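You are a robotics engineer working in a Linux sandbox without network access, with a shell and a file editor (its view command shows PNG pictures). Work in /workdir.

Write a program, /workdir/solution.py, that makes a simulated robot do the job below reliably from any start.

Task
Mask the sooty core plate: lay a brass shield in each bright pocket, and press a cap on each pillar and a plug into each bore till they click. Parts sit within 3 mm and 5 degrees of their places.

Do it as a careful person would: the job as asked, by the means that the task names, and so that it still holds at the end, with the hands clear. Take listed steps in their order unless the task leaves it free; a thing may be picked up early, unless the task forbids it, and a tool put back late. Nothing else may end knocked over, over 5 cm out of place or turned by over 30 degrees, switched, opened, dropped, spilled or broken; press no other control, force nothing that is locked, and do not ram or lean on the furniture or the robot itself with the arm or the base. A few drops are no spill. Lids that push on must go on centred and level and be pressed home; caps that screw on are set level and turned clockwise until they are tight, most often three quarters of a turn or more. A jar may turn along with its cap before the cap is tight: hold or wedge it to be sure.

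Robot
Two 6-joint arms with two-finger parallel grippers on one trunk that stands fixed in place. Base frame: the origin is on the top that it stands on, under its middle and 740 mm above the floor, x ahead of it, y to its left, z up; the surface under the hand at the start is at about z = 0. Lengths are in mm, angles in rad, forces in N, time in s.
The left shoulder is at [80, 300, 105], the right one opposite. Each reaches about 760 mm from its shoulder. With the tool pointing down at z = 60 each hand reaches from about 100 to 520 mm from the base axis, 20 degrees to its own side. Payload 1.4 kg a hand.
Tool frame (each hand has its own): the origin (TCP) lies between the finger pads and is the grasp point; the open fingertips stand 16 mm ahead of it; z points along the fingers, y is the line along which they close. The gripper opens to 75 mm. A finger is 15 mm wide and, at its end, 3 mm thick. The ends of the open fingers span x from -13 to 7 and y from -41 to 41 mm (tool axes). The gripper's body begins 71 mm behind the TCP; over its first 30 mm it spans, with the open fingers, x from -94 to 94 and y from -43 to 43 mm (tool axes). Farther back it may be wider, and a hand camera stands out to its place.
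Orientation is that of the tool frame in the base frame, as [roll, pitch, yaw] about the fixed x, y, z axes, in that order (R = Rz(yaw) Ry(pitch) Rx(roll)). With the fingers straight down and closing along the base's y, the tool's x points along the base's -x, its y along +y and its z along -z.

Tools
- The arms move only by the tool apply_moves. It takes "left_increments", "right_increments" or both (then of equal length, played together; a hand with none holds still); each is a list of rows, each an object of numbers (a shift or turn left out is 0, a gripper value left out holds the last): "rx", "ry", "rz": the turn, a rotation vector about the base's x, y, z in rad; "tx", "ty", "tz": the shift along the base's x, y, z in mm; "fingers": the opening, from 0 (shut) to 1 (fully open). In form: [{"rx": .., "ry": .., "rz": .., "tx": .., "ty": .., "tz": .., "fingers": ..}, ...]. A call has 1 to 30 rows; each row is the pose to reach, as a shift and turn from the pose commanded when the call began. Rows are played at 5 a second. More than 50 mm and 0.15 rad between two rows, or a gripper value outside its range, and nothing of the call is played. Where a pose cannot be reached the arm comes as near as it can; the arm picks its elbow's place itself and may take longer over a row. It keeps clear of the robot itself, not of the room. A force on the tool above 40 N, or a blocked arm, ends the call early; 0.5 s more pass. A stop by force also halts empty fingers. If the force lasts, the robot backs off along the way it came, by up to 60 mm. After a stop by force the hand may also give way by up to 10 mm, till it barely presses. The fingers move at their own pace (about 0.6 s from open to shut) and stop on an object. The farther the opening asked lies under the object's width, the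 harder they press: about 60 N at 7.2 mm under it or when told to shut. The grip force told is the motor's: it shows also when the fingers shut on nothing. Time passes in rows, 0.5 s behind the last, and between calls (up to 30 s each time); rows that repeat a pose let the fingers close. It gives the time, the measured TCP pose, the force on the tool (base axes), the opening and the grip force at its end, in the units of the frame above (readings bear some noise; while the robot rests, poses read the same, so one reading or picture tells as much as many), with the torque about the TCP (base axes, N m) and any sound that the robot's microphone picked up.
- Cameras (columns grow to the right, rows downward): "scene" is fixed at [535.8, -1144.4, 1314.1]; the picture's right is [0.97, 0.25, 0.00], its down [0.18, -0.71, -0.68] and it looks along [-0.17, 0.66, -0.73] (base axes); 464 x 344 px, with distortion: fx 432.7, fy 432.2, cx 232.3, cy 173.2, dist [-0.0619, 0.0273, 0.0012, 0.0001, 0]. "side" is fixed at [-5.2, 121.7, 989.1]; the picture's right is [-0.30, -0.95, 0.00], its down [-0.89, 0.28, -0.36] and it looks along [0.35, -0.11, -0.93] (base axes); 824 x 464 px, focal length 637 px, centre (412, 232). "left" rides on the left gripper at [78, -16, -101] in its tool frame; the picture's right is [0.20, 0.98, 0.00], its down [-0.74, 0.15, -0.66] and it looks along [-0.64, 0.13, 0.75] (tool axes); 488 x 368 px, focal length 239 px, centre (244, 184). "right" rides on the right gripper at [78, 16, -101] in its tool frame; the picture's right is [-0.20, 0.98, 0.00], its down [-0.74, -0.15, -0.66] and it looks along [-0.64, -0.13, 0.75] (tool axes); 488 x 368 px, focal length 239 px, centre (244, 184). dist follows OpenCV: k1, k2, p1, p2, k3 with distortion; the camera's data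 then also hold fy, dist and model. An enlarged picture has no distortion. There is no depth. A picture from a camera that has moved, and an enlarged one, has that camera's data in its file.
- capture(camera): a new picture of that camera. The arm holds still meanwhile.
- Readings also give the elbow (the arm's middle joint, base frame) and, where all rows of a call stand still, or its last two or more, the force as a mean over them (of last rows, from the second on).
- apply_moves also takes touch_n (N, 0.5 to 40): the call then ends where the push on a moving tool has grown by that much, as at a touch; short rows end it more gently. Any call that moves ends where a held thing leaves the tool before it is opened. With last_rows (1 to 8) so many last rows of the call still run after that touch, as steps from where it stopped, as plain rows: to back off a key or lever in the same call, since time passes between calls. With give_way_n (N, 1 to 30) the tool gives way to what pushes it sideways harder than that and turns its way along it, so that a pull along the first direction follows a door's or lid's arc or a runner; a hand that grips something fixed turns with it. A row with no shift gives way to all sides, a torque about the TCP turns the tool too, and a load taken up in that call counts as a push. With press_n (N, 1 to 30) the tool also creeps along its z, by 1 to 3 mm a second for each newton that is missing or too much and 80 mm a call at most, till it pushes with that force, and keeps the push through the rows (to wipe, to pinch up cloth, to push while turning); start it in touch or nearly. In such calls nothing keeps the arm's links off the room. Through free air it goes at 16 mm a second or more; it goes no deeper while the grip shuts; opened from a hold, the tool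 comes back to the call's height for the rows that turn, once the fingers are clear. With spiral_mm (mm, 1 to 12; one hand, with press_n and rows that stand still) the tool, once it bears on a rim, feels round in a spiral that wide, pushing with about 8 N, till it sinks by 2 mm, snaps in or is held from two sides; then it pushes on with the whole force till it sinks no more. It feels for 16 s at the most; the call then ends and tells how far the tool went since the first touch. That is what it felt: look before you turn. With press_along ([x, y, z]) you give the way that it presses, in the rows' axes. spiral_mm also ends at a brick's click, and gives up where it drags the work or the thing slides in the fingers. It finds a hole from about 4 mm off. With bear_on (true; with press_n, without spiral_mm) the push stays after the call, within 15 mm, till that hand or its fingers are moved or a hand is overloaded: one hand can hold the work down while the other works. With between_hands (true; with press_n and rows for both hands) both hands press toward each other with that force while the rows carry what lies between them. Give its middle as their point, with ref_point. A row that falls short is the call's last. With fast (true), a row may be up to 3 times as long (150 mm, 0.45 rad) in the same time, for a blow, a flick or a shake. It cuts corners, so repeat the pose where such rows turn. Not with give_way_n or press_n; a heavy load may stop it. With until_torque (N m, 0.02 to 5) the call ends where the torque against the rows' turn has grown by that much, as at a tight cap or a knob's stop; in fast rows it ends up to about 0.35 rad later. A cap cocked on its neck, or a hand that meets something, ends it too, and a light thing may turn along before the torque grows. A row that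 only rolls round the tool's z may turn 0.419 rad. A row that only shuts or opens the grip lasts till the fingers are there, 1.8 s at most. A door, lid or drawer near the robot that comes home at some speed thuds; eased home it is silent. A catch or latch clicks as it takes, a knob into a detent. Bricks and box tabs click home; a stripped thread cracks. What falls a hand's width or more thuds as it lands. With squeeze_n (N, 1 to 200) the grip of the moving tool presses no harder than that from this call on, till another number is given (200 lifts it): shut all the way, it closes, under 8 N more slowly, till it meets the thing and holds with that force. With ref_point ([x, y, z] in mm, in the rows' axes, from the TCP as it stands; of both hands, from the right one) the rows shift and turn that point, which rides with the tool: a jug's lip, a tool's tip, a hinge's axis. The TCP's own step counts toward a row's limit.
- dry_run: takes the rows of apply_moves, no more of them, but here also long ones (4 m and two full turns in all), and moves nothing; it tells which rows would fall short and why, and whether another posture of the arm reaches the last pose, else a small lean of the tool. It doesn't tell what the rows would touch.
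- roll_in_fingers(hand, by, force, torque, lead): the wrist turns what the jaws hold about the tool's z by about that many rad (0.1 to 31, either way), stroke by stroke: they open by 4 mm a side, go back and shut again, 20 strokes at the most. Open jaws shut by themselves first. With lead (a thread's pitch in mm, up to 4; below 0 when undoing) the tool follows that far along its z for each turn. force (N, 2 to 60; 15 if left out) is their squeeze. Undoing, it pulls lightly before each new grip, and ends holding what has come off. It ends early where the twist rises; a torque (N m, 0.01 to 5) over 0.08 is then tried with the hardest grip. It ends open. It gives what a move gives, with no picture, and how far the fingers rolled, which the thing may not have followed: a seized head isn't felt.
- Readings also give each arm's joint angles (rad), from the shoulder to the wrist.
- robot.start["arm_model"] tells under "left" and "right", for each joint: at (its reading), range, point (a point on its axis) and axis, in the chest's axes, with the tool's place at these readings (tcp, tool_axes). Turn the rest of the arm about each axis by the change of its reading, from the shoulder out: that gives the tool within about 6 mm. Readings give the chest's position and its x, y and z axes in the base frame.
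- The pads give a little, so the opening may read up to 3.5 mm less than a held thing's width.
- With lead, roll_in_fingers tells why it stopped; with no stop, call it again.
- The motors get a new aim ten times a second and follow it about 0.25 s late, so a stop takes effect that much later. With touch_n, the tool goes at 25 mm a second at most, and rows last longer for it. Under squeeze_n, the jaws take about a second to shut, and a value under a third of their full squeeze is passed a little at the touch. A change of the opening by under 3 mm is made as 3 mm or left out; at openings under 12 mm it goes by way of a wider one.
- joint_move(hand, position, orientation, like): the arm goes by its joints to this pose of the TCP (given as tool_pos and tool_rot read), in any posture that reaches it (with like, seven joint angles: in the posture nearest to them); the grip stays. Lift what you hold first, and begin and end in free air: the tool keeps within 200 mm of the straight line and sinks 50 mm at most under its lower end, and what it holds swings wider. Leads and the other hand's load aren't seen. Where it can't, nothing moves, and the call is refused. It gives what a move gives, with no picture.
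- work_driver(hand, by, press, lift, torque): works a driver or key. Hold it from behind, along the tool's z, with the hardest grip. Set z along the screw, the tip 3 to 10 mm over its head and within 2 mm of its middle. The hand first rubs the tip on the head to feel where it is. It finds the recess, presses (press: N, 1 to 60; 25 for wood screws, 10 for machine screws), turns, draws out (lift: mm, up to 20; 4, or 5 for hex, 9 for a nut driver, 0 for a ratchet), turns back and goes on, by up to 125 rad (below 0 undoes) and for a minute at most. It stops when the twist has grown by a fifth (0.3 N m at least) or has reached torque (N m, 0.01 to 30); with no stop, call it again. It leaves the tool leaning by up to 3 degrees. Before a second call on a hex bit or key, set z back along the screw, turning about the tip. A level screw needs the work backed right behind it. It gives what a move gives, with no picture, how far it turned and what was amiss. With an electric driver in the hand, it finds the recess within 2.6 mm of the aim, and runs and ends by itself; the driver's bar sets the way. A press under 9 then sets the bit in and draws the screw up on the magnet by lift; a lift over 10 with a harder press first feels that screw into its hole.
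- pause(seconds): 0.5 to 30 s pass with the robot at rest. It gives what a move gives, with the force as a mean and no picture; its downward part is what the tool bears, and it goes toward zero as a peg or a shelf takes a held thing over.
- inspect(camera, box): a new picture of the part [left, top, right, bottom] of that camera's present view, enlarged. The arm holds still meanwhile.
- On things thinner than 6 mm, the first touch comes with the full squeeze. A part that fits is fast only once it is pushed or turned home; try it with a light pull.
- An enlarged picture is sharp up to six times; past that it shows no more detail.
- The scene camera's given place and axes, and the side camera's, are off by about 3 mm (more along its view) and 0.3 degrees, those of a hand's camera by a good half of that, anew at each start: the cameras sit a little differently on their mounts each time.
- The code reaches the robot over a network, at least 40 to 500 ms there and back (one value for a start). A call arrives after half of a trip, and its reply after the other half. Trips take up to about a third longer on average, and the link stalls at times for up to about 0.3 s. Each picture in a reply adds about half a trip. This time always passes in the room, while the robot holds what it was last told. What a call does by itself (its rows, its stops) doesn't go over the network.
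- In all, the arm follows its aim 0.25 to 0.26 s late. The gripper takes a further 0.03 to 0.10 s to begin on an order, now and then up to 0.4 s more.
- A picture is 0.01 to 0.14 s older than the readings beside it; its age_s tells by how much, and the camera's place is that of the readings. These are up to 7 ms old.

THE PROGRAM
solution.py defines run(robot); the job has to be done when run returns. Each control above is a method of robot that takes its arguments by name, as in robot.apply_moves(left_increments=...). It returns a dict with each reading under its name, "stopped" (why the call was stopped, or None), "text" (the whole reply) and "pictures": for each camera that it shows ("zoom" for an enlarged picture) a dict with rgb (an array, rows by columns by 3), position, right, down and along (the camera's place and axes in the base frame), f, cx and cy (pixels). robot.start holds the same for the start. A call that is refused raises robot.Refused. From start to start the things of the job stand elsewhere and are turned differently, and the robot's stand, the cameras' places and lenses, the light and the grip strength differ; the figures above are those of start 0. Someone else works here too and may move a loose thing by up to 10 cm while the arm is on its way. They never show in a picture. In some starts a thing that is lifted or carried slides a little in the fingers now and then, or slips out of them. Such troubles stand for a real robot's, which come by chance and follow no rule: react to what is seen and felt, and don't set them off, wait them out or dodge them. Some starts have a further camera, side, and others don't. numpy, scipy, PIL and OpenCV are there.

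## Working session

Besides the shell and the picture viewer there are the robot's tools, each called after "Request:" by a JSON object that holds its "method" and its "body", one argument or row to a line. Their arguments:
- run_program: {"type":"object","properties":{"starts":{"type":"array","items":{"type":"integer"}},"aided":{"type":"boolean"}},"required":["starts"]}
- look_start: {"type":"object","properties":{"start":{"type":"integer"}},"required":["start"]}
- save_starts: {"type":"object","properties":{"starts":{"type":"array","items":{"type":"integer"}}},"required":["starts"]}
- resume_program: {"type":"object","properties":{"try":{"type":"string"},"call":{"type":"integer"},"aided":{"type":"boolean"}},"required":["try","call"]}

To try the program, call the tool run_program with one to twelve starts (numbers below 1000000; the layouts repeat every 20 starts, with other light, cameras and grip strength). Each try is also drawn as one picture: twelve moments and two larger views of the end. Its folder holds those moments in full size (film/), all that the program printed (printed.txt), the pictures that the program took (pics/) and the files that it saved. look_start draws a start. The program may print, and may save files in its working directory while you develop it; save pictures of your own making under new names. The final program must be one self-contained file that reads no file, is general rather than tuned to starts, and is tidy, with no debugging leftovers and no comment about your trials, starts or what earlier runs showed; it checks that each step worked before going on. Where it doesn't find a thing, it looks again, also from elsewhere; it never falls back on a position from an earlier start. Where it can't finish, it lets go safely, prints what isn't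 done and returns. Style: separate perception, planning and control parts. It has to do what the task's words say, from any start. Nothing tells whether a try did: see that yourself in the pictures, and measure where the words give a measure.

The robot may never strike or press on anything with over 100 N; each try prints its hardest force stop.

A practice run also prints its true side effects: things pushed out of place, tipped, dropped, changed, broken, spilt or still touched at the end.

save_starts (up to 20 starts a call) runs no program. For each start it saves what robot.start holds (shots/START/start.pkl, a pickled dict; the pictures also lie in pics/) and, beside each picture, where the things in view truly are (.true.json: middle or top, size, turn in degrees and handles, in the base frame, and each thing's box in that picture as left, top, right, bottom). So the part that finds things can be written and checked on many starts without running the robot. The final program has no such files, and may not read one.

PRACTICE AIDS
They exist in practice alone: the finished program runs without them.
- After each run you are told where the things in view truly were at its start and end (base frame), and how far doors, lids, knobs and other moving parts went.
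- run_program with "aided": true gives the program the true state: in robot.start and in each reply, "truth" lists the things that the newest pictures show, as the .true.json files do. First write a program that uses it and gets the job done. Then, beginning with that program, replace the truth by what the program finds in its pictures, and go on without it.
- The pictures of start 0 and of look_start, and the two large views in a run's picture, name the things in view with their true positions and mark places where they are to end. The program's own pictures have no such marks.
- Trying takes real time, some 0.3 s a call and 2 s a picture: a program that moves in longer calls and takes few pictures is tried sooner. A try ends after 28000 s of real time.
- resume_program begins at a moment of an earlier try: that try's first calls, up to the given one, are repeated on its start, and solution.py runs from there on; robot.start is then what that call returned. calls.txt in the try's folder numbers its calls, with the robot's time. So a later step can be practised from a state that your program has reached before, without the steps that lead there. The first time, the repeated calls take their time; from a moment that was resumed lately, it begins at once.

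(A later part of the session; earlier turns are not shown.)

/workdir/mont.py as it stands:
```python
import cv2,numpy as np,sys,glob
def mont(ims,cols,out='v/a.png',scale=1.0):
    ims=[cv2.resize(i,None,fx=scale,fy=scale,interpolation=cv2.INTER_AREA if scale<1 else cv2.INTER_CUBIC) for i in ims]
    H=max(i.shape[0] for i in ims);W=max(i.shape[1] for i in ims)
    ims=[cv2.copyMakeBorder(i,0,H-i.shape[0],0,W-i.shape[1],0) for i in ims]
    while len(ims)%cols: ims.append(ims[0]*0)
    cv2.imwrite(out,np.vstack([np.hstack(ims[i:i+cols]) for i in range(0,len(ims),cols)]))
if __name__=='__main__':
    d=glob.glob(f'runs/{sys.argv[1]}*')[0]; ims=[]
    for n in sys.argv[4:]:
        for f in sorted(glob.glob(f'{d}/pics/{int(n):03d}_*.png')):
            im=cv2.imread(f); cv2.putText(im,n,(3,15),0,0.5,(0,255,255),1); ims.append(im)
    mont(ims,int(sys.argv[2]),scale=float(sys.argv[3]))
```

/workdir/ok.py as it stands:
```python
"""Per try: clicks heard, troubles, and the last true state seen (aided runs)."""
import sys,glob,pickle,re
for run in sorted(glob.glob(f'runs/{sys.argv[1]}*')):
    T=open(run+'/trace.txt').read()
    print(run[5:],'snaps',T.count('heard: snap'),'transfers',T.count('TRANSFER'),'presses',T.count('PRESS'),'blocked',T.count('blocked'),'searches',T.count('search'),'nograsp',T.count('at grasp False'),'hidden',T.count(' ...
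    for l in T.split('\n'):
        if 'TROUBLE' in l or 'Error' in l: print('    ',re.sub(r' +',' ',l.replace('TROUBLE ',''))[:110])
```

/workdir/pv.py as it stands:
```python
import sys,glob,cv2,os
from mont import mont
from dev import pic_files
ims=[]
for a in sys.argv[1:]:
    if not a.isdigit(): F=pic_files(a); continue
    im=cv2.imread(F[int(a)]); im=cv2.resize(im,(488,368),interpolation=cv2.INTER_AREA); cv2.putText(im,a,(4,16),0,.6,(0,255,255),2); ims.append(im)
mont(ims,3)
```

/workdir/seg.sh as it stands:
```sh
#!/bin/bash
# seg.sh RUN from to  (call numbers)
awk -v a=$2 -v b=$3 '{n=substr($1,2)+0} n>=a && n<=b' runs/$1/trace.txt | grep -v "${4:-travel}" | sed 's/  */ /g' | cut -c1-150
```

Request:
{"method": "run_program", "body": {
  "starts": [35,21,23,25,26,31,32,34,24,28,30,33]
}}

```text
start 35: the program ran to its end; ended at 910 s after 590 calls; force stops 0; side effects: none; picture: runs/016_start35/film.png
truly, at the start (base frame, mm): oblong shield middle [271.0, -228.0, 25.0], turned 41.0 degrees; round shield middle [336.0, 195.0, 25.0], turned 162.0 degrees; pillar cap middle [405.0, 265.0, 24.0], turned 126.0 degrees; pillar cap middle [496.0, -179.0, 24.0], turned -96.0 degrees; pillar cap middle [282.0, 170.0, 24.0], turned -121.0 degrees; wide pillar cap middle [478.0, 161.0, 29.0], turned -90.0 degrees; large bore plug middle [435.0, -252.0, 27.0], turned -147.0 degrees; large bore plug middle [465.0, 270.0, 27.0], turned -16.0 degrees; small bore plug middle [372.0, -168.0, 22.0], turned -170.0 degrees; small bore plug middle [385.0, -296.0, 22.0], turned -155.0 degrees; blue t-shirt middle [343.0, -521.0, 46.0], its own corners (two of the hem, then the upper outer ends) [[386.0, -423.0, 2.0], [367.0, -455.0, 2.0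], [303.0, -424.0, 31.0], [317.0, -425.0, 4.0]], the middle of its top edge [322.0, -580.0, 79.0], 12% lying open; sooty core plate middle [372.0, -20.0, 39.0], turned -90.0 degrees; blue kit board middle [372.0, -20.0, 11.0], turned -90.0 degrees
truly, at the end (base frame, mm): oblong shield middle [372.0, 8.0, 42.0], turned -89.0 degrees; round shield middle [372.0, -48.0, 42.0], turned -151.0 degrees; pillar cap middle [420.0, 60.0, 54.0], turned 63.0 degrees; pillar cap middle [324.0, -100.0, 54.0], turned 141.0 degrees; pillar cap middle [324.0, 60.0, 54.0], turned 178.0 degrees; wide pillar cap middle [420.0, -100.0, 54.0], turned -40.0 degrees; large bore plug middle [372.0, -100.0, 37.0], turned -94.0 degrees; large bore plug middle [372.0, 60.0, 37.0], turned 96.0 degrees; small bore plug middle [322.0, -20.0, 37.0], turned -149.0 degrees; small bore plug middle [422.0, -20.0, 37.0], turned -108.0 degrees; blue t-shirt middle [343.0, -521.0, 46.0], its own corners (two of the hem, then the upper outer ends) [[386.0, -423.0, 2.0], [367.0, -455.0, 2.0], [303.0, -424.0, 31.0], [317.0, -425.0, 4.0]], the middle of its top edge [322.0, -580.0, 79.0], 12% lying open; folded blue t-shirt middle [381.0, -799.0, 29.0], turned -89.0 degrees; folded blue t-shirt middle [398.0, -794.0, 9.0], turned -91.0 degrees
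All ten parts are seated.
cpu 62

start 21: the program ran to its end; ended at 756 s after 543 calls; force stops 0; side effects: none; picture: runs/016_start21/film.png
truly, at the start (base frame, mm): oblong shield middle [256.0, -218.0, 25.0], turned -175.0 degrees; round shield middle [365.0, 201.0, 25.0], turned -112.0 degrees; pillar cap middle [427.0, 223.0, 24.0], turned -63.0 degrees; pillar cap middle [520.0, -106.0, 17.0], turned -2.0 degrees; pillar cap middle [278.0, 175.0, 24.0], turned 99.0 degrees; wide pillar cap middle [495.0, -30.0, 29.0], turned -112.0 degrees; large bore plug middle [469.0, -260.0, 27.0], turned -151.0 degrees; large bore plug middle [361.0, 288.0, 27.0], turned -18.0 degrees; small bore plug middle [484.0, 44.0, 22.0], turned 167.0 degrees; small bore plug middle [268.0, -93.0, 22.0], turned -79.0 degrees; blue t-shirt middle [343.0, -521.0, 46.0], its own corners (two of the hem, then the upper outer ends) [[386.0, -423.0, 2.0], [367.0, -455.0, 2.0], [303.0, -424.0, 31.0], [317.0, -425.0, 4.0]], the middle of its top edge [322.0, -580.0, 79.0], 12% lying open; sooty core plate middle [372.0, -20.0, 39.0], turned -90.0 degrees; blue kit board middle [372.0, -20.0, 11.0], turned -90.0 degrees
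truly, at the end (base frame, mm): oblong shield middle [372.0, 8.0, 42.0], turned -90.0 degrees; round shield middle [371.0, -48.0, 42.0], turned -62.0 degrees; pillar cap middle [420.0, 60.0, 54.0], turned 100.0 degrees; pillar cap middle [324.0, 60.0, 54.0], turned 59.0 degrees; pillar cap middle [324.0, -100.0, 54.0], turned 139.0 degrees; wide pillar cap middle [420.0, -100.0, 54.0], turned -143.0 degrees; large bore plug middle [372.0, -100.0, 37.0], turned -48.0 degrees; large bore plug middle [372.0, 60.0, 37.0], turned 47.0 degrees; small bore plug middle [422.0, -20.0, 37.0], turned 79.0 degrees; small bore plug middle [322.0, -20.0, 37.0], turned -139.0 degrees; blue t-shirt middle [343.0, -521.0, 46.0], its own corners (two of the hem, then the upper outer ends) [[386.0, -423.0, 2.0], [367.0, -455.0, 2.0], [303.0, -424.0, 31.0], [317.0, -425.0, 4.0]], the middle of its top edge [322.0, -580.0, 79.0], 12% lying open; folded blue t-shirt middle [381.0, -799.0, 29.0], turned -89.0 degrees; folded blue t-shirt middle [398.0, -794.0, 9.0], turned -91.0 degrees
All ten parts are seated.
cpu 61

start 23: the program ran to its end; ended at 819 s after 648 calls; force stops 0; side effects: none; picture: runs/016_start23/film.png
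truly, at the start (base frame, mm): oblong shield middle [380.0, -263.0, 25.0], turned 73.0 degrees; round shield middle [380.0, 208.0, 25.0], turned -90.0 degrees; pillar cap middle [465.0, 231.0, 24.0], turned -136.0 degrees; pillar cap middle [424.0, -160.0, 24.0], turned -33.0 degrees; pillar cap middle [361.0, 261.0, 24.0], turned -36.0 degrees; wide pillar cap middle [532.0, -12.0, 15.0], turned 92.0 degrees; large bore plug middle [285.0, -235.0, 27.0], turned 2.0 degrees; large bore plug middle [308.0, 193.0, 27.0], turned 98.0 degrees; small bore plug middle [481.0, 41.0, 22.0], turned 86.0 degrees; small bore plug middle [309.0, -314.0, 22.0], turned 169.0 degrees; blue t-shirt middle [343.0, -521.0, 46.0], its own corners (two of the hem, then the upper outer ends) [[386.0, -423.0, 2.0], [367.0, -455.0, 2.0], [303.0, -424.0, 31.0], [317.0, -425.0, 4.0]], the middle of its top edge [322.0, -580.0, 79.0], 12% lying open; sooty core plate middle [372.0, -20.0, 39.0], turned -90.0 degrees; blue kit board middle [372.0, -20.0, 11.0], turned -90.0 degrees
truly, at the end (base frame, mm): oblong shield middle [372.0, 8.0, 42.0], turned 91.0 degrees; round shield middle [372.0, -49.0, 42.0], turned 99.0 degrees; pillar cap middle [420.0, 60.0, 54.0], turned 102.0 degrees; pillar cap middle [324.0, -100.0, 54.0], turned -92.0 degrees; pillar cap middle [324.0, 60.0, 54.0], turned 171.0 degrees; wide pillar cap middle [420.0, -100.0, 54.0], turned -84.0 degrees; large bore plug middle [372.0, -100.0, 37.0], turned 49.0 degrees; large bore plug middle [372.0, 60.0, 37.0], turned 132.0 degrees; small bore plug middle [322.0, -20.0, 37.0], turned 176.0 degrees; small bore plug middle [422.0, -20.0, 37.0], turned -109.0 degrees; blue t-shirt middle [343.0, -521.0, 46.0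], its own corners (two of the hem, then the upper outer ends) [[386.0, -423.0, 2.0], [367.0, -455.0, 2.0], [303.0, -424.0, 31.0], [317.0, -425.0, 4.0]], the middle of its top edge [322.0, -580.0, 79.0], 12% lying open; folded blue t-shirt middle [381.0, -799.0, 29.0], turned -89.0 degrees; folded blue t-shirt middle [398.0, -794.0, 9.0], turned -91.0 degrees
All ten parts are seated.
cpu 70

start 25: the program ran to its end; ended at 981 s after 601 calls; force stops 0; side effects: none; picture: runs/016_start25/film.png
truly, at the start (base frame, mm): oblong shield middle [339.0, -258.0, 25.0], turned -14.0 degrees; round shield middle [330.0, 258.0, 25.0], turned -90.0 degrees; pillar cap middle [410.0, 312.0, 24.0], turned -87.0 degrees; pillar cap middle [393.0, -113.0, 24.0], turned 110.0 degrees; pillar cap middle [218.0, 210.0, 24.0], turned 93.0 degrees; wide pillar cap middle [428.0, 81.0, 29.0], turned -61.0 degrees; large bore plug middle [280.0, -249.0, 27.0], turned -96.0 degrees; large bore plug middle [305.0, 319.0, 27.0], turned 100.0 degrees; small bore plug middle [302.0, -108.0, 22.0], turned 59.0 degrees; small bore plug middle [241.0, -222.0, 22.0], turned 59.0 degrees; blue t-shirt middle [293.0, -471.0, 46.0], its own corners (two of the hem, then the upper outer ends) [[336.0, -373.0, 2.0], [317.0, -405.0, 2.0], [253.0, -374.0, 31.0], [267.0, -375.0, 4.0]], the middle of its top edge [272.0, -530.0, 79.0], 12% lying open; sooty core plate middle [322.0, 30.0, 39.0], turned -90.0 degrees; blue kit board middle [322.0, 30.0, 11.0], turned -90.0 degrees
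truly, at the end (base frame, mm): oblong shield middle [322.0, 58.0, 42.0], turned 90.0 degrees; round shield middle [322.0, 2.0, 42.0], turned -178.0 degrees; pillar cap middle [370.0, 110.0, 54.0], turned 105.0 degrees; pillar cap middle [274.0, 110.0, 54.0], turned 77.0 degrees; pillar cap middle [274.0, -50.0, 54.0], turned -89.0 degrees; wide pillar cap middle [370.0, -50.0, 54.0], turned -109.0 degrees; large bore plug middle [322.0, -50.0, 37.0], turned -87.0 degrees; large bore plug middle [322.0, 110.0, 37.0], turned 80.0 degrees; small bore plug middle [272.0, 30.0, 37.0], turned -163.0 degrees; small bore plug middle [372.0, 30.0, 37.0], turned 155.0 degrees; blue t-shirt middle [293.0, -471.0, 46.0], its own corners (two of the hem, then the upper outer ends) [[336.0, -373.0, 2.0], [317.0, -405.0, 2.0], [253.0, -374.0, 31.0], [267.0, -375.0, 4.0]], the middle of its top edge [272.0, -530.0, 79.0], 12% lying open; folded blue t-shirt middle [331.0, -749.0, 29.0], turned -89.0 degrees; folded blue t-shirt middle [348.0, -744.0, 9.0], turned -91.0 degrees
All ten parts are seated.
cpu 66

start 26: the program ran to its end; ended at 898 s after 562 calls; force stops 0; side effects: none; picture: runs/016_start26/film.png
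truly, at the start (base frame, mm): oblong shield middle [261.0, -118.0, 25.0], turned 82.0 degrees; round shield middle [313.0, 284.0, 25.0], turned 167.0 degrees; pillar cap middle [216.0, 210.0, 24.0], turned 55.0 degrees; pillar cap middle [384.0, -138.0, 24.0], turned -36.0 degrees; pillar cap middle [213.0, 61.0, 24.0], turned -31.0 degrees; wide pillar cap middle [426.0, 193.0, 29.0], turned 149.0 degrees; large bore plug middle [244.0, -218.0, 27.0], turned 173.0 degrees; large bore plug middle [229.0, 289.0, 27.0], turned 25.0 degrees; small bore plug middle [463.0, -74.0, 14.0], turned -26.0 degrees; small bore plug middle [282.0, -203.0, 22.0], turned 90.0 degrees; blue t-shirt middle [293.0, -471.0, 46.0], its own corners (two of the hem, then the upper outer ends) [[336.0, -373.0, 2.0], [317.0, -405.0, 2.0], [253.0, -374.0, 31.0], [267.0, -375.0, 4.0]], the middle of its top edge [272.0, -530.0, 79.0], 12% lying open; sooty core plate middle [322.0, 30.0, 39.0], turned -90.0 degrees; blue kit board middle [322.0, 30.0, 11.0], turned -90.0 degrees
truly, at the end (base frame, mm): oblong shield middle [322.0, 58.0, 42.0], turned 90.0 degrees; round shield middle [322.0, 2.0, 42.0], turned 115.0 degrees; pillar cap middle [274.0, 110.0, 54.0], turned 104.0 degrees; pillar cap middle [274.0, -50.0, 54.0], turned -79.0 degrees; pillar cap middle [370.0, 110.0, 54.0], turned 102.0 degrees; wide pillar cap middle [370.0, -50.0, 54.0], turned 9.0 degrees; large bore plug middle [322.0, -50.0, 37.0], turned -147.0 degrees; large bore plug middle [322.0, 110.0, 37.0], turned -3.0 degrees; small bore plug middle [372.0, 30.0, 37.0], turned -53.0 degrees; small bore plug middle [272.0, 30.0, 37.0], turned -164.0 degrees; blue t-shirt middle [293.0, -471.0, 46.0], its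 own corners (two of the hem, then the upper outer ends) [[336.0, -373.0, 2.0], [317.0, -405.0, 2.0], [253.0, -374.0, 31.0], [267.0, -375.0, 4.0]], the middle of its top edge [272.0, -530.0, 79.0], 12% lying open; folded blue t-shirt middle [331.0, -749.0, 29.0], turned -89.0 degrees; folded blue t-shirt middle [348.0, -744.0, 9.0], turned -91.0 degrees
All ten parts are seated.
cpu 63

start 31: the program ran to its end; ended at 764 s after 563 calls; force stops 0; side effects: none; picture: runs/016_start31/film.png
truly, at the start (base frame, mm): oblong shield middle [232.0, -183.0, 25.0], turned 113.0 degrees; round shield middle [207.0, 67.0, 25.0], turned 63.0 degrees; pillar cap middle [379.0, 204.0, 24.0], turned 13.0 degrees; pillar cap middle [351.0, 127.0, 24.0], turned -24.0 degrees; pillar cap middle [279.0, 279.0, 24.0], turned -151.0 degrees; wide pillar cap middle [478.0, 16.0, 15.0], turned -91.0 degrees; large bore plug middle [423.0, -249.0, 27.0], turned -73.0 degrees; large bore plug middle [369.0, 261.0, 27.0], turned 120.0 degrees; small bore plug middle [312.0, 111.0, 22.0], turned -145.0 degrees; small bore plug middle [297.0, -285.0, 22.0], turned 61.0 degrees; blue t-shirt middle [293.0, -521.0, 46.0], its own corners (two of the hem, then the upper outer ends) [[336.0, -423.0, 2.0], [317.0, -455.0, 2.0], [253.0, -424.0, 31.0], [267.0, -425.0, 4.0]], the middle of its top edge [272.0, -580.0, 79.0], 12% lying open; sooty core plate middle [322.0, -20.0, 39.0], turned -90.0 degrees; blue kit board middle [322.0, -20.0, 11.0], turned -90.0 degrees
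truly, at the end (base frame, mm): oblong shield middle [322.0, 8.0, 42.0], turned 90.0 degrees; round shield middle [322.0, -48.0, 42.0], turned -161.0 degrees; pillar cap middle [370.0, 60.0, 54.0], turned 64.0 degrees; pillar cap middle [274.0, 60.0, 54.0], turned 87.0 degrees; pillar cap middle [274.0, -100.0, 54.0], turned -84.0 degrees; wide pillar cap middle [370.0, -100.0, 54.0], turned 30.0 degrees; large bore plug middle [322.0, -100.0, 37.0], turned -96.0 degrees; large bore plug middle [322.0, 60.0, 37.0], turned 99.0 degrees; small bore plug middle [272.0, -20.0, 37.0], turned 139.0 degrees; small bore plug middle [372.0, -20.0, 37.0], turned 165.0 degrees; blue t-shirt middle [293.0, -521.0, 46.0], its own corners (two of the hem, then the upper outer ends) [[336.0, -423.0, 2.0], [317.0, -455.0, 2.0], [253.0, -424.0, 31.0], [267.0, -425.0, 4.0]], the middle of its top edge [272.0, -580.0, 79.0], 12% lying open; folded blue t-shirt middle [331.0, -799.0, 29.0], turned -89.0 degrees; folded blue t-shirt middle [348.0, -794.0, 9.0], turned -91.0 degrees
All ten parts are seated.
cpu 61

start 32: the program ran to its end; ended at 674 s after 543 calls; force stops 0; side effects: none; picture: runs/016_start32/film.png
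truly, at the start (base frame, mm): oblong shield middle [213.0, -103.0, 25.0], turned -4.0 degrees; round shield middle [432.0, 192.0, 25.0], turned -166.0 degrees; pillar cap middle [331.0, 220.0, 24.0], turned 1.0 degrees; pillar cap middle [439.0, -207.0, 24.0], turned 91.0 degrees; pillar cap middle [290.0, 153.0, 24.0], turned -7.0 degrees; wide pillar cap middle [406.0, 82.0, 29.0], turned 8.0 degrees; large bore plug middle [409.0, -313.0, 27.0], turned -165.0 degrees; large bore plug middle [216.0, 110.0, 27.0], turned -30.0 degrees; small bore plug middle [284.0, -247.0, 22.0], turned -7.0 degrees; small bore plug middle [239.0, -249.0, 22.0], turned -91.0 degrees; sooty core plate middle [322.0, -70.0, 39.0], turned -90.0 degrees; blue kit board middle [322.0, -70.0, 11.0], turned -90.0 degrees; blue t-shirt middle [293.0, -571.0, 46.0], its own corners (two of the hem, then the upper outer ends) [[336.0, -473.0, 2.0], [317.0, -505.0, 2.0], [253.0, -474.0, 31.0], [267.0, -475.0, 4.0]], the middle of its top edge [272.0, -630.0, 79.0], 12% lying open
truly, at the end (base frame, mm): oblong shield middle [322.0, -42.0, 42.0], turned -90.0 degrees; round shield middle [322.0, -98.0, 42.0], turned -125.0 degrees; pillar cap middle [370.0, 10.0, 54.0], turned 85.0 degrees; pillar cap middle [274.0, -150.0, 54.0], turned -69.0 degrees; pillar cap middle [274.0, 10.0, 54.0], turned 71.0 degrees; wide pillar cap middle [370.0, -150.0, 54.0], turned -115.0 degrees; large bore plug middle [322.0, -150.0, 37.0], turned -56.0 degrees; large bore plug middle [322.0, 10.0, 37.0], turned -28.0 degrees; small bore plug middle [272.0, -70.0, 37.0], turned 146.0 degrees; small bore plug middle [372.0, -70.0, 37.0], turned 79.0 degrees; blue t-shirt middle [293.0, -571.0, 46.0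], its own corners (two of the hem, then the upper outer ends) [[336.0, -473.0, 2.0], [317.0, -505.0, 2.0], [253.0, -474.0, 31.0], [267.0, -475.0, 4.0]], the middle of its top edge [272.0, -630.0, 79.0], 12% lying open; folded blue t-shirt middle [331.0, -849.0, 29.0], turned -89.0 degrees; folded blue t-shirt middle [348.0, -844.0, 9.0], turned -91.0 degrees; sooty core plate middle [322.0, -70.0, 39.0], turned -90.0 degrees; blue kit board middle [322.0, -70.0, 11.0], turned -90.0 degrees
All ten parts are seated.
cpu 62

start 34: the program ran to its end; ended at 694 s after 584 calls; force stops 0; side effects: none; picture: runs/016_start34/film.png
truly, at the start (base frame, mm): oblong shield middle [268.0, -150.0, 25.0], turned -167.0 degrees; round shield middle [326.0, 193.0, 25.0], turned 116.0 degrees; pillar cap middle [468.0, 266.0, 24.0], turned -42.0 degrees; pillar cap middle [482.0, -110.0, 24.0], turned 6.0 degrees; pillar cap middle [258.0, 2.0, 24.0], turned 35.0 degrees; wide pillar cap middle [386.0, 150.0, 29.0], turned 159.0 degrees; large bore plug middle [431.0, -283.0, 27.0], turned -32.0 degrees; large bore plug middle [377.0, 266.0, 27.0], turned 37.0 degrees; small bore plug middle [404.0, -181.0, 22.0], turned -120.0 degrees; small bore plug middle [255.0, -202.0, 22.0], turned 24.0 degrees; blue t-shirt middle [343.0, -521.0, 46.0], its own corners (two of the hem, then the upper outer ends) [[386.0, -423.0, 2.0], [367.0, -455.0, 2.0], [303.0, -424.0, 31.0], [317.0, -425.0, 4.0]], the middle of its top edge [322.0, -580.0, 79.0], 12% lying open; sooty core plate middle [372.0, -20.0, 39.0], turned -90.0 degrees; blue kit board middle [372.0, -20.0, 11.0], turned -90.0 degrees
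truly, at the end (base frame, mm): oblong shield middle [372.0, 8.0, 42.0], turned -90.0 degrees; round shield middle [371.0, -48.0, 42.0], turned 165.0 degrees; pillar cap middle [324.0, -100.0, 54.0], turned -178.0 degrees; pillar cap middle [324.0, 60.0, 54.0], turned 89.0 degrees; pillar cap middle [420.0, 60.0, 54.0], turned 82.0 degrees; wide pillar cap middle [420.0, -100.0, 54.0], turned -119.0 degrees; large bore plug middle [372.0, -100.0, 37.0], turned -12.0 degrees; large bore plug middle [372.0, 60.0, 37.0], turned 157.0 degrees; small bore plug middle [422.0, -20.0, 37.0], turned -103.0 degrees; small bore plug middle [322.0, -20.0, 37.0], turned 169.0 degrees; blue t-shirt middle [343.0, -521.0, 46.0], its own corners (two of the hem, then the upper outer ends) [[386.0, -423.0, 2.0], [367.0, -455.0, 2.0], [303.0, -424.0, 31.0], [317.0, -425.0, 4.0]], the middle of its top edge [322.0, -580.0, 79.0], 12% lying open; folded blue t-shirt middle [381.0, -799.0, 29.0], turned -89.0 degrees; folded blue t-shirt middle [398.0, -794.0, 9.0], turned -91.0 degrees
All ten parts are seated.
cpu 62

start 24: the program ran to its end; ended at 808 s after 635 calls; force stops 0; side effects: none; picture: runs/016_start24/film.png
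truly, at the start (base frame, mm): oblong shield middle [264.0, -259.0, 25.0], turned 96.0 degrees; round shield middle [158.0, 25.0, 25.0], turned -138.0 degrees; pillar cap middle [381.0, 242.0, 24.0], turned -19.0 degrees; pillar cap middle [383.0, -120.0, 24.0], turned 154.0 degrees; pillar cap middle [280.0, 199.0, 24.0], turned -77.0 degrees; wide pillar cap middle [225.0, 140.0, 29.0], turned -43.0 degrees; large bore plug middle [327.0, -249.0, 27.0], turned 164.0 degrees; large bore plug middle [264.0, 257.0, 27.0], turned 33.0 degrees; small bore plug middle [315.0, -164.0, 22.0], turned -101.0 degrees; small bore plug middle [202.0, -295.0, 27.0], turned -90.0 degrees; blue t-shirt middle [243.0, -521.0, 46.0], its own corners (two of the hem, then the upper outer ends) [[286.0, -423.0, 2.0], [267.0, -455.0, 2.0], [203.0, -424.0, 31.0], [217.0, -425.0, 4.0]], the middle of its top edge [222.0, -580.0, 79.0], 12% lying open; sooty core plate middle [272.0, -20.0, 39.0], turned -90.0 degrees; blue kit board middle [272.0, -20.0, 11.0], turned -90.0 degrees
truly, at the end (base frame, mm): oblong shield middle [272.0, 8.0, 42.0], turned -89.0 degrees; round shield middle [272.0, -47.0, 42.0], turned -105.0 degrees; pillar cap middle [320.0, 60.0, 54.0], turned 64.0 degrees; pillar cap middle [224.0, -100.0, 54.0], turned -64.0 degrees; pillar cap middle [224.0, 60.0, 54.0], turned 63.0 degrees; wide pillar cap middle [320.0, -100.0, 54.0], turned 116.0 degrees; large bore plug middle [272.0, -100.0, 37.0], turned 58.0 degrees; large bore plug middle [272.0, 60.0, 37.0], turned 168.0 degrees; small bore plug middle [322.0, -20.0, 37.0], turned 12.0 degrees; small bore plug middle [222.0, -20.0, 37.0], turned -49.0 degrees; blue t-shirt middle [243.0, -521.0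, 46.0], its own corners (two of the hem, then the upper outer ends) [[286.0, -423.0, 2.0], [267.0, -455.0, 2.0], [203.0, -424.0, 31.0], [217.0, -425.0, 4.0]], the middle of its top edge [222.0, -580.0, 79.0], 12% lying open; folded blue t-shirt middle [281.0, -799.0, 29.0], turned -89.0 degrees; folded blue t-shirt middle [298.0, -794.0, 9.0], turned -91.0 degrees
All ten parts are seated.
cpu 65

start 28: the program ran to its end; ended at 924 s after 578 calls; force stops 0; side effects: none; picture: runs/016_start28/film.png
truly, at the start (base frame, mm): oblong shield middle [262.0, -300.0, 25.0], turned 107.0 degrees; round shield middle [378.0, 285.0, 25.0], turned 162.0 degrees; pillar cap middle [490.0, 286.0, 24.0], turned -137.0 degrees; pillar cap middle [404.0, 118.0, 24.0], turned 170.0 degrees; pillar cap middle [449.0, 270.0, 24.0], turned 179.0 degrees; wide pillar cap middle [544.0, 159.0, 15.0], turned 97.0 degrees; large bore plug middle [468.0, -267.0, 27.0], turned -80.0 degrees; large bore plug middle [280.0, 241.0, 27.0], turned 28.0 degrees; small bore plug middle [531.0, -121.0, 10.0], turned -2.0 degrees; small bore plug middle [376.0, -296.0, 22.0], turned -57.0 degrees; blue t-shirt middle [343.0, -521.0, 46.0], its own corners (two of the hem, then the upper outer ends) [[386.0, -423.0, 2.0], [367.0, -455.0, 2.0], [303.0, -424.0, 31.0], [317.0, -425.0, 4.0]], the middle of its top edge [322.0, -580.0, 79.0], 12% lying open; sooty core plate middle [372.0, -20.0, 39.0], turned -90.0 degrees; blue kit board middle [372.0, -20.0, 11.0], turned -90.0 degrees
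truly, at the end (base frame, mm): oblong shield middle [372.0, 8.0, 42.0], turned 91.0 degrees; round shield middle [372.0, -47.0, 42.0], turned -33.0 degrees; pillar cap middle [420.0, 60.0, 54.0], turned 62.0 degrees; pillar cap middle [324.0, 60.0, 54.0], turned -177.0 degrees; pillar cap middle [324.0, -100.0, 54.0], turned -80.0 degrees; wide pillar cap middle [420.0, -100.0, 54.0], turned -150.0 degrees; large bore plug middle [372.0, -100.0, 37.0], turned 29.0 degrees; large bore plug middle [372.0, 60.0, 37.0], turned 3.0 degrees; small bore plug middle [322.0, -20.0, 37.0], turned 0.0 degrees; small bore plug middle [422.0, -19.0, 37.0], turned -132.0 degrees; blue t-shirt middle [343.0, -521.0, 46.0], its own corners (two of the hem, then the upper outer ends) [[386.0, -423.0, 2.0], [367.0, -455.0, 2.0], [303.0, -424.0, 31.0], [317.0, -425.0, 4.0]], the middle of its top edge [322.0, -580.0, 79.0], 12% lying open; folded blue t-shirt middle [381.0, -799.0, 29.0], turned -89.0 degrees; folded blue t-shirt middle [398.0, -794.0, 9.0], turned -91.0 degrees
All ten parts are seated.
cpu 65

start 30: the program ran to its end; ended at 972 s after 553 calls; force stops 0; side effects: none; picture: runs/016_start30/film.png
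truly, at the start (base frame, mm): oblong shield middle [296.0, -183.0, 25.0], turned -54.0 degrees; round shield middle [470.0, 265.0, 25.0], turned -172.0 degrees; pillar cap middle [378.0, 266.0, 24.0], turned 111.0 degrees; pillar cap middle [419.0, -181.0, 24.0], turned 19.0 degrees; pillar cap middle [269.0, 163.0, 24.0], turned -85.0 degrees; wide pillar cap middle [538.0, 81.0, 15.0], turned 95.0 degrees; large bore plug middle [402.0, -266.0, 27.0], turned 112.0 degrees; large bore plug middle [284.0, 265.0, 27.0], turned 115.0 degrees; small bore plug middle [481.0, -20.0, 22.0], turned -4.0 degrees; small bore plug middle [357.0, -286.0, 22.0], turned -153.0 degrees; blue t-shirt middle [343.0, -521.0, 46.0], its own corners (two of the hem, then the upper outer ends) [[386.0, -423.0, 2.0], [367.0, -455.0, 2.0], [303.0, -424.0, 31.0], [317.0, -425.0, 4.0]], the middle of its top edge [322.0, -580.0, 79.0], 12% lying open; sooty core plate middle [372.0, -20.0, 39.0], turned -90.0 degrees; blue kit board middle [372.0, -20.0, 11.0], turned -90.0 degrees
truly, at the end (base frame, mm): oblong shield middle [372.0, 8.0, 42.0], turned 90.0 degrees; round shield middle [372.0, -48.0, 42.0], turned -135.0 degrees; pillar cap middle [324.0, 60.0, 54.0], turned 44.0 degrees; pillar cap middle [324.0, -100.0, 54.0], turned 143.0 degrees; pillar cap middle [420.0, 60.0, 54.0], turned 61.0 degrees; wide pillar cap middle [420.0, -100.0, 54.0], turned 162.0 degrees; large bore plug middle [372.0, -100.0, 37.0], turned 115.0 degrees; large bore plug middle [372.0, 60.0, 37.0], turned 135.0 degrees; small bore plug middle [322.0, -20.0, 37.0], turned -176.0 degrees; small bore plug middle [422.0, -20.0, 37.0], turned -154.0 degrees; blue t-shirt middle [343.0, -521.0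, 46.0], its own corners (two of the hem, then the upper outer ends) [[386.0, -423.0, 2.0], [367.0, -455.0, 2.0], [303.0, -424.0, 31.0], [317.0, -425.0, 4.0]], the middle of its top edge [322.0, -580.0, 79.0], 12% lying open; folded blue t-shirt middle [381.0, -799.0, 29.0], turned -89.0 degrees; folded blue t-shirt middle [398.0, -794.0, 9.0], turned -91.0 degrees
All ten parts are seated.
cpu 61

start 33: the program ran to its end; ended at 766 s after 614 calls; force stops 0; side effects: none; picture: runs/016_start33/film.png
truly, at the start (base frame, mm): oblong shield middle [264.0, -194.0, 25.0], turned -87.0 degrees; round shield middle [274.0, 136.0, 25.0], turned 37.0 degrees; pillar cap middle [447.0, 164.0, 24.0], turned 154.0 degrees; pillar cap middle [487.0, -108.0, 24.0], turned 90.0 degrees; pillar cap middle [361.0, 221.0, 24.0], turned -137.0 degrees; wide pillar cap middle [539.0, -28.0, 15.0], turned 86.0 degrees; large bore plug middle [409.0, -323.0, 27.0], turned -18.0 degrees; large bore plug middle [339.0, 156.0, 27.0], turned -147.0 degrees; small bore plug middle [456.0, -282.0, 22.0], turned -16.0 degrees; small bore plug middle [303.0, -261.0, 22.0], turned -110.0 degrees; sooty core plate middle [372.0, -70.0, 39.0], turned -90.0 degrees; blue kit board middle [372.0, -70.0, 11.0], turned -90.0 degrees; blue t-shirt middle [343.0, -571.0, 46.0], its own corners (two of the hem, then the upper outer ends) [[386.0, -473.0, 2.0], [367.0, -505.0, 2.0], [303.0, -474.0, 31.0], [317.0, -475.0, 4.0]], the middle of its top edge [322.0, -630.0, 79.0], 12% lying open
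truly, at the end (base frame, mm): oblong shield middle [372.0, -42.0, 42.0], turned 90.0 degrees; round shield middle [373.0, -98.0, 42.0], turned -144.0 degrees; pillar cap middle [324.0, 10.0, 54.0], turned 87.0 degrees; pillar cap middle [324.0, -150.0, 54.0], turned 159.0 degrees; pillar cap middle [420.0, 10.0, 54.0], turned 64.0 degrees; wide pillar cap middle [420.0, -150.0, 54.0], turned -100.0 degrees; large bore plug middle [372.0, -150.0, 37.0], turned 40.0 degrees; large bore plug middle [372.0, 10.0, 37.0], turned -139.0 degrees; small bore plug middle [322.0, -70.0, 37.0], turned 153.0 degrees; small bore plug middle [422.0, -70.0, 37.0], turned 167.0 degrees; blue t-shirt middle [343.0, -571.0, 46.0], its own corners (two of the hem, then the upper outer ends) [[386.0, -473.0, 2.0], [367.0, -505.0, 2.0], [303.0, -474.0, 31.0], [317.0, -475.0, 4.0]], the middle of its top edge [322.0, -630.0, 79.0], 12% lying open; folded blue t-shirt middle [381.0, -849.0, 29.0], turned -89.0 degrees; folded blue t-shirt middle [398.0, -844.0, 9.0], turned -91.0 degrees; sooty core plate middle [372.0, -70.0, 39.0], turned -90.0 degrees
All ten parts are seated.
cpu 66
```

```bash
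cd /workdir && python ok.py 016; grep -c "stopped in" runs/016*/trace.txt; grep -h "was blocked\|thud" runs/016*/trace.txt | cut -c1-160
```

```text
016_start21 snaps 8 transfers 13 presses 8 blocked 0 searches 0 nograsp 0 hidden 0
     [211 p99 t292] apply_moves stopped in row 6 (right hand): the held thing left the tool; the commanded pose is 
016_start23 snaps 8 transfers 16 presses 8 blocked 3 searches 1 nograsp 0 hidden 0
     [370 p158 t478] the cap has not gone home
     [377 p161 t492] the cap lies otherwise than was thought
016_start24 snaps 8 transfers 15 presses 8 blocked 1 searches 0 nograsp 0 hidden 0
     [101 p52 t123] apply_moves stopped in row 5 (right hand): the held thing left the tool; the commanded pose is 
     [231 p101 t273] the cap does not show in the fingers as it should
     [523 p215 t660] the small plug is not where it was
016_start25 snaps 8 transfers 15 presses 8 blocked 1 searches 0 nograsp 0 hidden 0
     [415 p175 t665] apply_moves stopped in row 5 (left hand): the held thing left the tool; the commanded pose is 
016_start26 snaps 8 transfers 13 presses 8 blocked 2 searches 0 nograsp 0 hidden 0
     [44 p30 t81] the round shield is not where it was
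016_start28 snaps 8 transfers 14 presses 8 blocked 1 searches 0 nograsp 0 hidden 0
     [151 p63 t218] the wide cap is not where it was
     [230 p95 t365] apply_moves stopped in row 5 (left hand): the held thing left the tool; the commanded pose is n
016_start30 snaps 8 transfers 13 presses 8 blocked 0 searches 0 nograsp 0 hidden 0
     [268 p125 t482] apply_moves stopped in row 5 (left hand): the held thing left the tool; the commanded pose is 
016_start31 snaps 8 transfers 14 presses 8 blocked 0 searches 0 nograsp 0 hidden 0
016_start32 snaps 8 transfers 14 presses 8 blocked 0 searches 0 nograsp 0 hidden 0
     [43 p29 t60] the round shield is not where it was
     [252 p120 t308] the cap is not where it was
016_start33 snaps 8 transfers 14 presses 8 blocked 2 searches 0 nograsp 0 hidden 0
016_start34 snaps 8 transfers 13 presses 9 blocked 2 searches 0 nograsp 0 hidden 0
     [113 p60 t130] the wide cap is not where it was
     [362 p159 t452] the large plug has not gone home
016_start35 snaps 8 transfers 14 presses 8 blocked 1 searches 0 nograsp 0 hidden 0
runs/016_start21/trace.txt:2
runs/016_start23/trace.txt:0
runs/016_start24/trace.txt:2
runs/016_start25/trace.txt:2
runs/016_start26/trace.txt:0
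runs/016_start28/trace.txt:2
runs/016_start30/trace.txt:2
runs/016_start31/trace.txt:0
runs/016_start32/trace.txt:0
runs/016_start33/trace.txt:0
runs/016_start34/trace.txt:0
runs/016_start35/trace.txt:0
```

View /workdir/runs/016_start23/film.png

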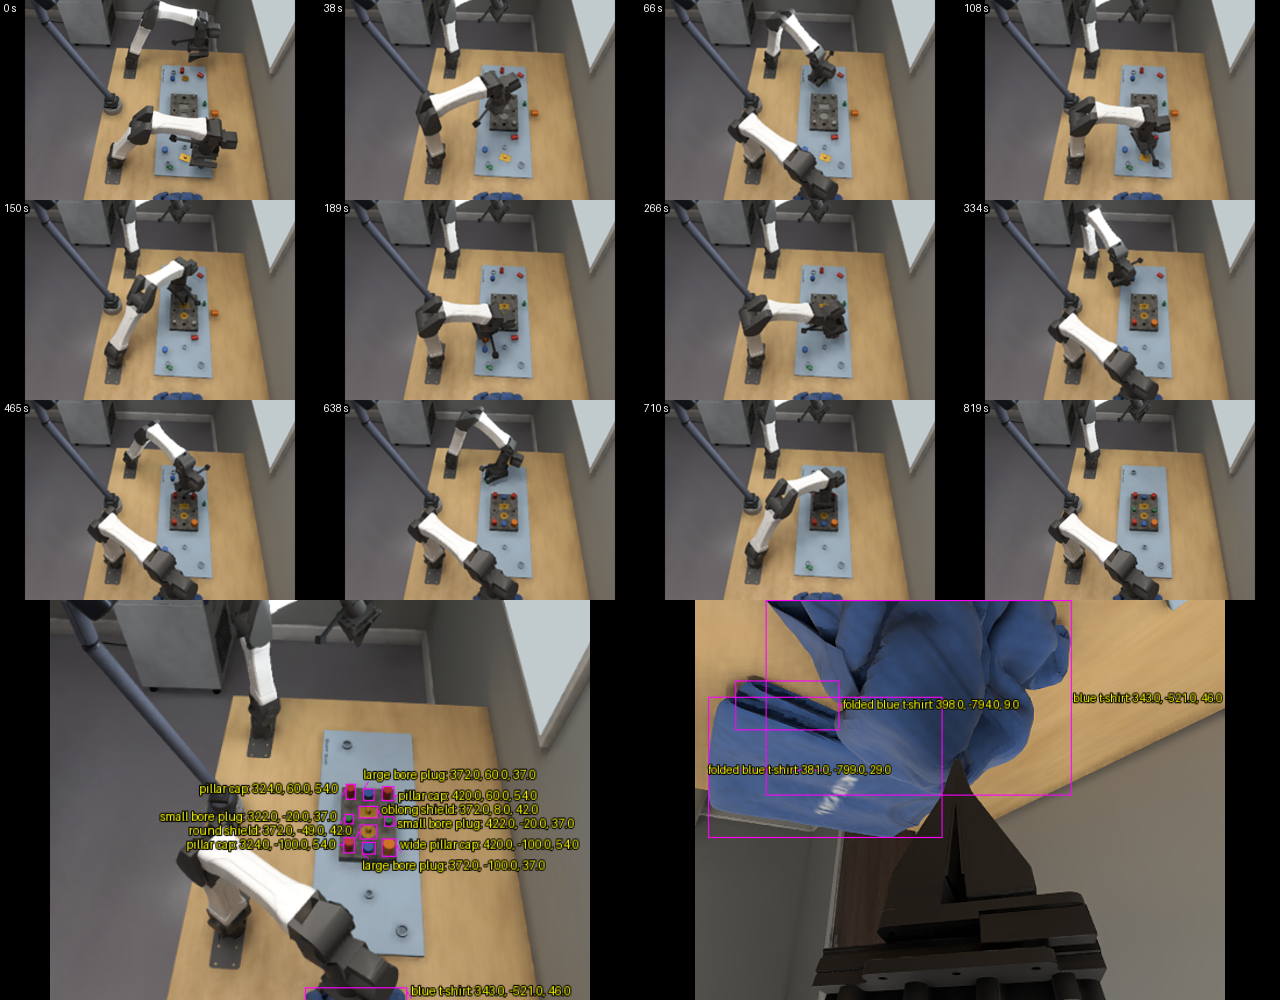

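```bash
cd /workdir && ./seg.sh 016_start23 325 420 "travel\|look " | cut -c1-190; echo ------; ./seg.sh 016_start24 215 250 "travel\|look " | cut -c1-190; echo -----; ./seg.sh 016_start34 335 385 "travel\|look " | cut -c1-190
```

```text
[326 p140 t418] again cap [ 0.1 -0.12 -0.08] 89.63
[326 p140 t418] fit 0.82 0.96
[326 p140 t418] settled [ 48.95 307.31 23.98] 90.00 0.82
[326 p140 t418] TRANSFER cap left 3.47 from [ 44.72 291.23 23.98] 90.00 lean 30.00 -60.00 to [48. 80. 37.1] [48. 88.16 80.97] 
[330 p142 t428] again cap [0.36 1.18 0.01] 90.41
[330 p142 t428] fit 0.80 0.97
[330 p142 t428] settled [ 49.42 308.45 24. ] 90.00 0.80
[332 p142 t431] at grasp True [-0.12 -0.42 -0.86 0. 0. -0. ]
[333 p142 t432] shut 22.80 28.10
[336 p144 t434] load [ 0.11 -0.14 -0.83] [-0.28 0.05 0.2 ] gap 22.70
[336 p144 t434] fit 0.84 0.90
[341 p147 t442] load [ 0.03 -0.03 -0.34] [-0.14 0.08 0.1 ] gap 22.70
[341 p147 t442] fit 0.77 0.73
[341 p147 t442] over seat [ 0.39 1.35 36.05] 0.27
[348 p150 t447] load [ 0.01 -0. -0.09] [ 0.07 -0.01 -0.02] gap 22.70
[348 p150 t447] fit 0.77 0.75
[348 p150 t447] over seat [ 0.33 0.32 30.59] 0.18
[349 p150 t448] entered [-0.6 0.26 26.19] 0.42 [0. 1.1 1.8]
[350 p150 t450] sunk [ 0.04 0.54 10.75] 0.22 [0. 0.3 1.1]
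[355 p152 t454] again cap [-0.47 -0.58 -9.99] 0.29
[355 p152 t454] fit 0.80 0.95
[355 p152 t454] settled [47.91 80.38 37.96] 0.29 0.80
[355 p152 t454] PRESS cap left 1.16 0.00 -10.00
[360 p155 t465] again cap [0.25 0.21 0.72] 0.15
[360 p155 t465] fit 0.88 0.97
[360 p155 t465] settled [48.18 80.52 38.68] 0.15 0.88
[363 p155 t471] press 9.00 [-1.21 -2.08 33.69] [ 0.7 -0.7 10.8]
[364 p155 t473] press 15.00 [-2.02 -2.17 32.67] [ 1.5 -0.3 15.5]
[365 p155 t475] reply None heard: snap
[365 p155 t475] press 21.00 [-4.05 -0.68 29.58] [-0.3 -0.3 21.5]
[370 p158 t478] again cap [ 0.03 -0.36 -1.24] 0.10
[370 p158 t478] fit 0.89 0.96
[370 p158 t478] settled [47.85 79.82 69.25] 180.00 0.89
[370 p158 t478] pressed [-0.15 -0.18 32.15]
[370 p158 t478] TROUBLE the cap has not gone home
[373 p159 t481] TRANSFER cap left 7.80 from [47.85 79.82 52.63] 180.00 lean -45.00 40.00 to None [-89.59 155.71 31.52] 
[377 p161 t492] again cap [0.55 0.28 0.29] 178.70
[377 p161 t492] fit 0.59 0.92
[377 p161 t492] settled [48.76 80.17 36.3 ] 1.30 0.59
[377 p161 t492] TROUBLE the cap lies otherwise than was thought
[380 p162 t495] TRANSFER large plug right 2.10 from [ -86.03 -216.84 26.5 ] 0.00 lean -0.00 -0.00 to [ 0. -80. 22.] [ -1. -80. 61.] 
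[384 p164 t506] again large plug [-0.8 1.57 -0.35] 0.78
[384 p164 t506] fit 0.69 0.95
[384 p164 t506] settled [ -86.93 -215.12 12. ] 0.00 0.69
[387 p164 t510] at grasp True [-0.29 -0.12 -0.88 -0. -0. 0. ]
[388 p164 t511] shut 25.70 27.80
[391 p166 t513] load [-0.24 -0.08 0.12] [-0.17 0.95 0.34] gap 25.70
[391 p166 t513] fit 0.79 0.95
[395 p169 t517] load [ 0.15 0.11 -0.17] [ 0.08 -0.15 -0.16] gap 25.70
[395 p169 t517] fit 0.81 0.98
[395 p169 t517] over seat [ 1.21 -2.17 25.91] 0.16
[401 p172 t521] load [ 0.03 -0.01 -0.04] [ 0.01 0.12 -0.34] gap 25.70
[401 p172 t521] fit 0.77 0.98
[401 p172 t521] over seat [-0.49 -0.99 15.89] 0.77
[411 p172 t530] blocked [ 1.31 0.92 12.66] 0.47 [-1.1 -1.1 4.6]
[418 p175 t534] load [-0.01 0.01 0. ] [ 0.03 -0.14 -0.11] gap 25.70
[418 p175 t534] fit 0.78 0.99
[418 p175 t534] over seat [ 1.11 -0.37 15.87] 0.27
[420 p175 t537] entered [ 0.44 -0.16 11.51] 0.71 [1. 1.4 1.5]
------
[218 p96 t257] again cap [ 0.88 -2.28 0.28] 90.08
[218 p96 t257] fit 0.85 0.96
[218 p96 t257] settled [127.5 261.78 23.99] 90.00 0.85
[222 p96 t262] at grasp True [ 0.79 0.46 -0.02 -0. -0.01 0. ]
[223 p96 t263] shut 23.00 24.50
[226 p98 t265] load [ 0.64 0.02 -0.62] [-0.1 -0.42 -0.14] gap 22.70
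[226 p98 t265] fit 0.92 0.86
[231 p101 t273] load [2.19 0.06 2.41] [-0.07 -3.43 0.1 ] gap 22.70
[231 p101 t273] fit 0.28 0.79
[231 p101 t273] TROUBLE the cap does not show in the fingers as it should
[240 p103 t289] again cap [-0.27 0.01 0.11] 90.23
[240 p103 t289] fit 0.81 0.96
[240 p103 t289] settled [121.68 261.93 23.99] 90.00 0.81
[241 p104 t289] TRANSFER cap left 3.48 from [ 5.42 219.2 23.97] 90.00 lean 30.00 -60.00 to [-48. 80. 37.1] [-45.89 87.88 80.97] 
[244 p106 t295] again cap [ 0.54 -1.91 -0.17] 89.87
[244 p106 t295] fit 0.78 0.95
[244 p106 t295] settled [ 14.11 203.07 23.96] 90.00 0.78
[246 p106 t298] at grasp True [-0.24 0.63 -0.88 0. -0. -0. ]
[247 p106 t299] shut 23.00 25.70
[250 p108 t301] load [ 0.37 0.02 -0.37] [-0.37 0.37 -0.17] gap 22.70
[250 p108 t301] fit 0.86 0.88
-----
[336 p151 t423] load [ 0.09 -0.02 -0.17] [ 0.07 -0.04 -0.09] gap 26.20
[336 p151 t423] fit 0.73 0.98
[336 p151 t423] over seat [ 1.01 0.49 15.99] 0.46
[337 p151 t424] entered [-0.18 -0.01 10.42] 0.55 [-4.4 3.1 -0.5]
[338 p151 t425] sunk [0.32 0.09 8.83] 0.36 [ 3.8 -2.3 3. ]
[339 p151 t427] press 7.00 [-0.42 0.43 6.77] [-1.9 0.9 5.2]
[345 p153 t432] again large plug [0.57 0.38 0.57] 0.43
[345 p153 t432] fit 0.62 0.96
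[345 p153 t432] settled [-0.08 80.01 30.61] 0.43 0.62
[345 p153 t432] PRESS large plug left 0.49 39.00 -0.00
[349 p156 t438] again large plug [-0.29 -0.93 -0.08] 6.35
[349 p156 t438] fit 0.66 0.98
[349 p156 t438] settled [-0.21 77.59 30.62] 6.35 0.66
[353 p156 t442] held [-0.29 -0.79 -0.51] 25.50 50.10
[354 p156 t444] press 9.00 [-1.96 -1.56 32.26] [ 2.6 -1.8 10. ]
[355 p156 t446] press 15.00 [-2.35 -1.95 29.48] [-0.7 0.9 14.6]
[356 p156 t448] reply None heard: snap
[356 p156 t448] press 21.00 [-1.92 -1.73 24.3 ] [ 0.6 0.3 19.6]
[362 p159 t452] again large plug [ 0.18 0.19 -7.92] 8.10
[362 p159 t452] fit 0.62 0.97
[362 p159 t452] settled [-0.28 77.34 22.76] 8.10 0.62
[362 p159 t452] pressed [-0.28 -2.66 0.76]
[362 p159 t452] TROUBLE the large plug has not gone home
[365 p160 t454] PRESS large plug left 0.49 39.00 -0.00
[369 p163 t460] again large plug [ 0.36 0.6 -0.89] 0.77
[369 p163 t460] fit 0.60 0.96
[369 p163 t460] settled [-0.02 79.87 21.73] 0.77 0.60
[373 p163 t464] held [-0.85 -0.41 -0.29] 25.50 50.10
[374 p163 t466] press 9.00 [-0.34 -0.42 26.64] [-1.2 -0.5 9.4]
[375 p163 t468] press 15.00 [-0.52 -0.5 25.75] [-1.9 0.5 14.5]
[376 p163 t469] press 21.00 [-1. -0.68 24.16] [ 2.3 -2.2 22.6]
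[377 p163 t471] press 26.00 [-2.35 -0.48 22.51] [ 0.8 -0.8 25.8]
[378 p163 t472] press 31.00 [-3.09 -0.27 17.95] [ 2. -0.1 30.4]
[379 p163 t474] press 35.00 [-3.37 -0.56 17.15] [ 0.8 -0.2 34.8]
[385 p166 t478] again large plug [ 0.09 0.05 -0.04] 1.60
[385 p166 t478] fit 0.63 0.96
[385 p166 t478] settled [-0.15 79.89 21.69] 1.60 0.63
[385 p166 t478] pressed [-0.15 -0.11 -0.31]
[385 p166 t478] TRANSFER large plug right 2.12 from [ 59.9 -265.19 26.5 ] 0.00 lean -0.00 -0.00 to [ 0. -80. 22.] [ -1. -80. 61.] 
```

```bash
cd /workdir && python pv.py 016_start23 155 158 161 016_start34 156 159 016_start24 101
```

```text
(no output)
```

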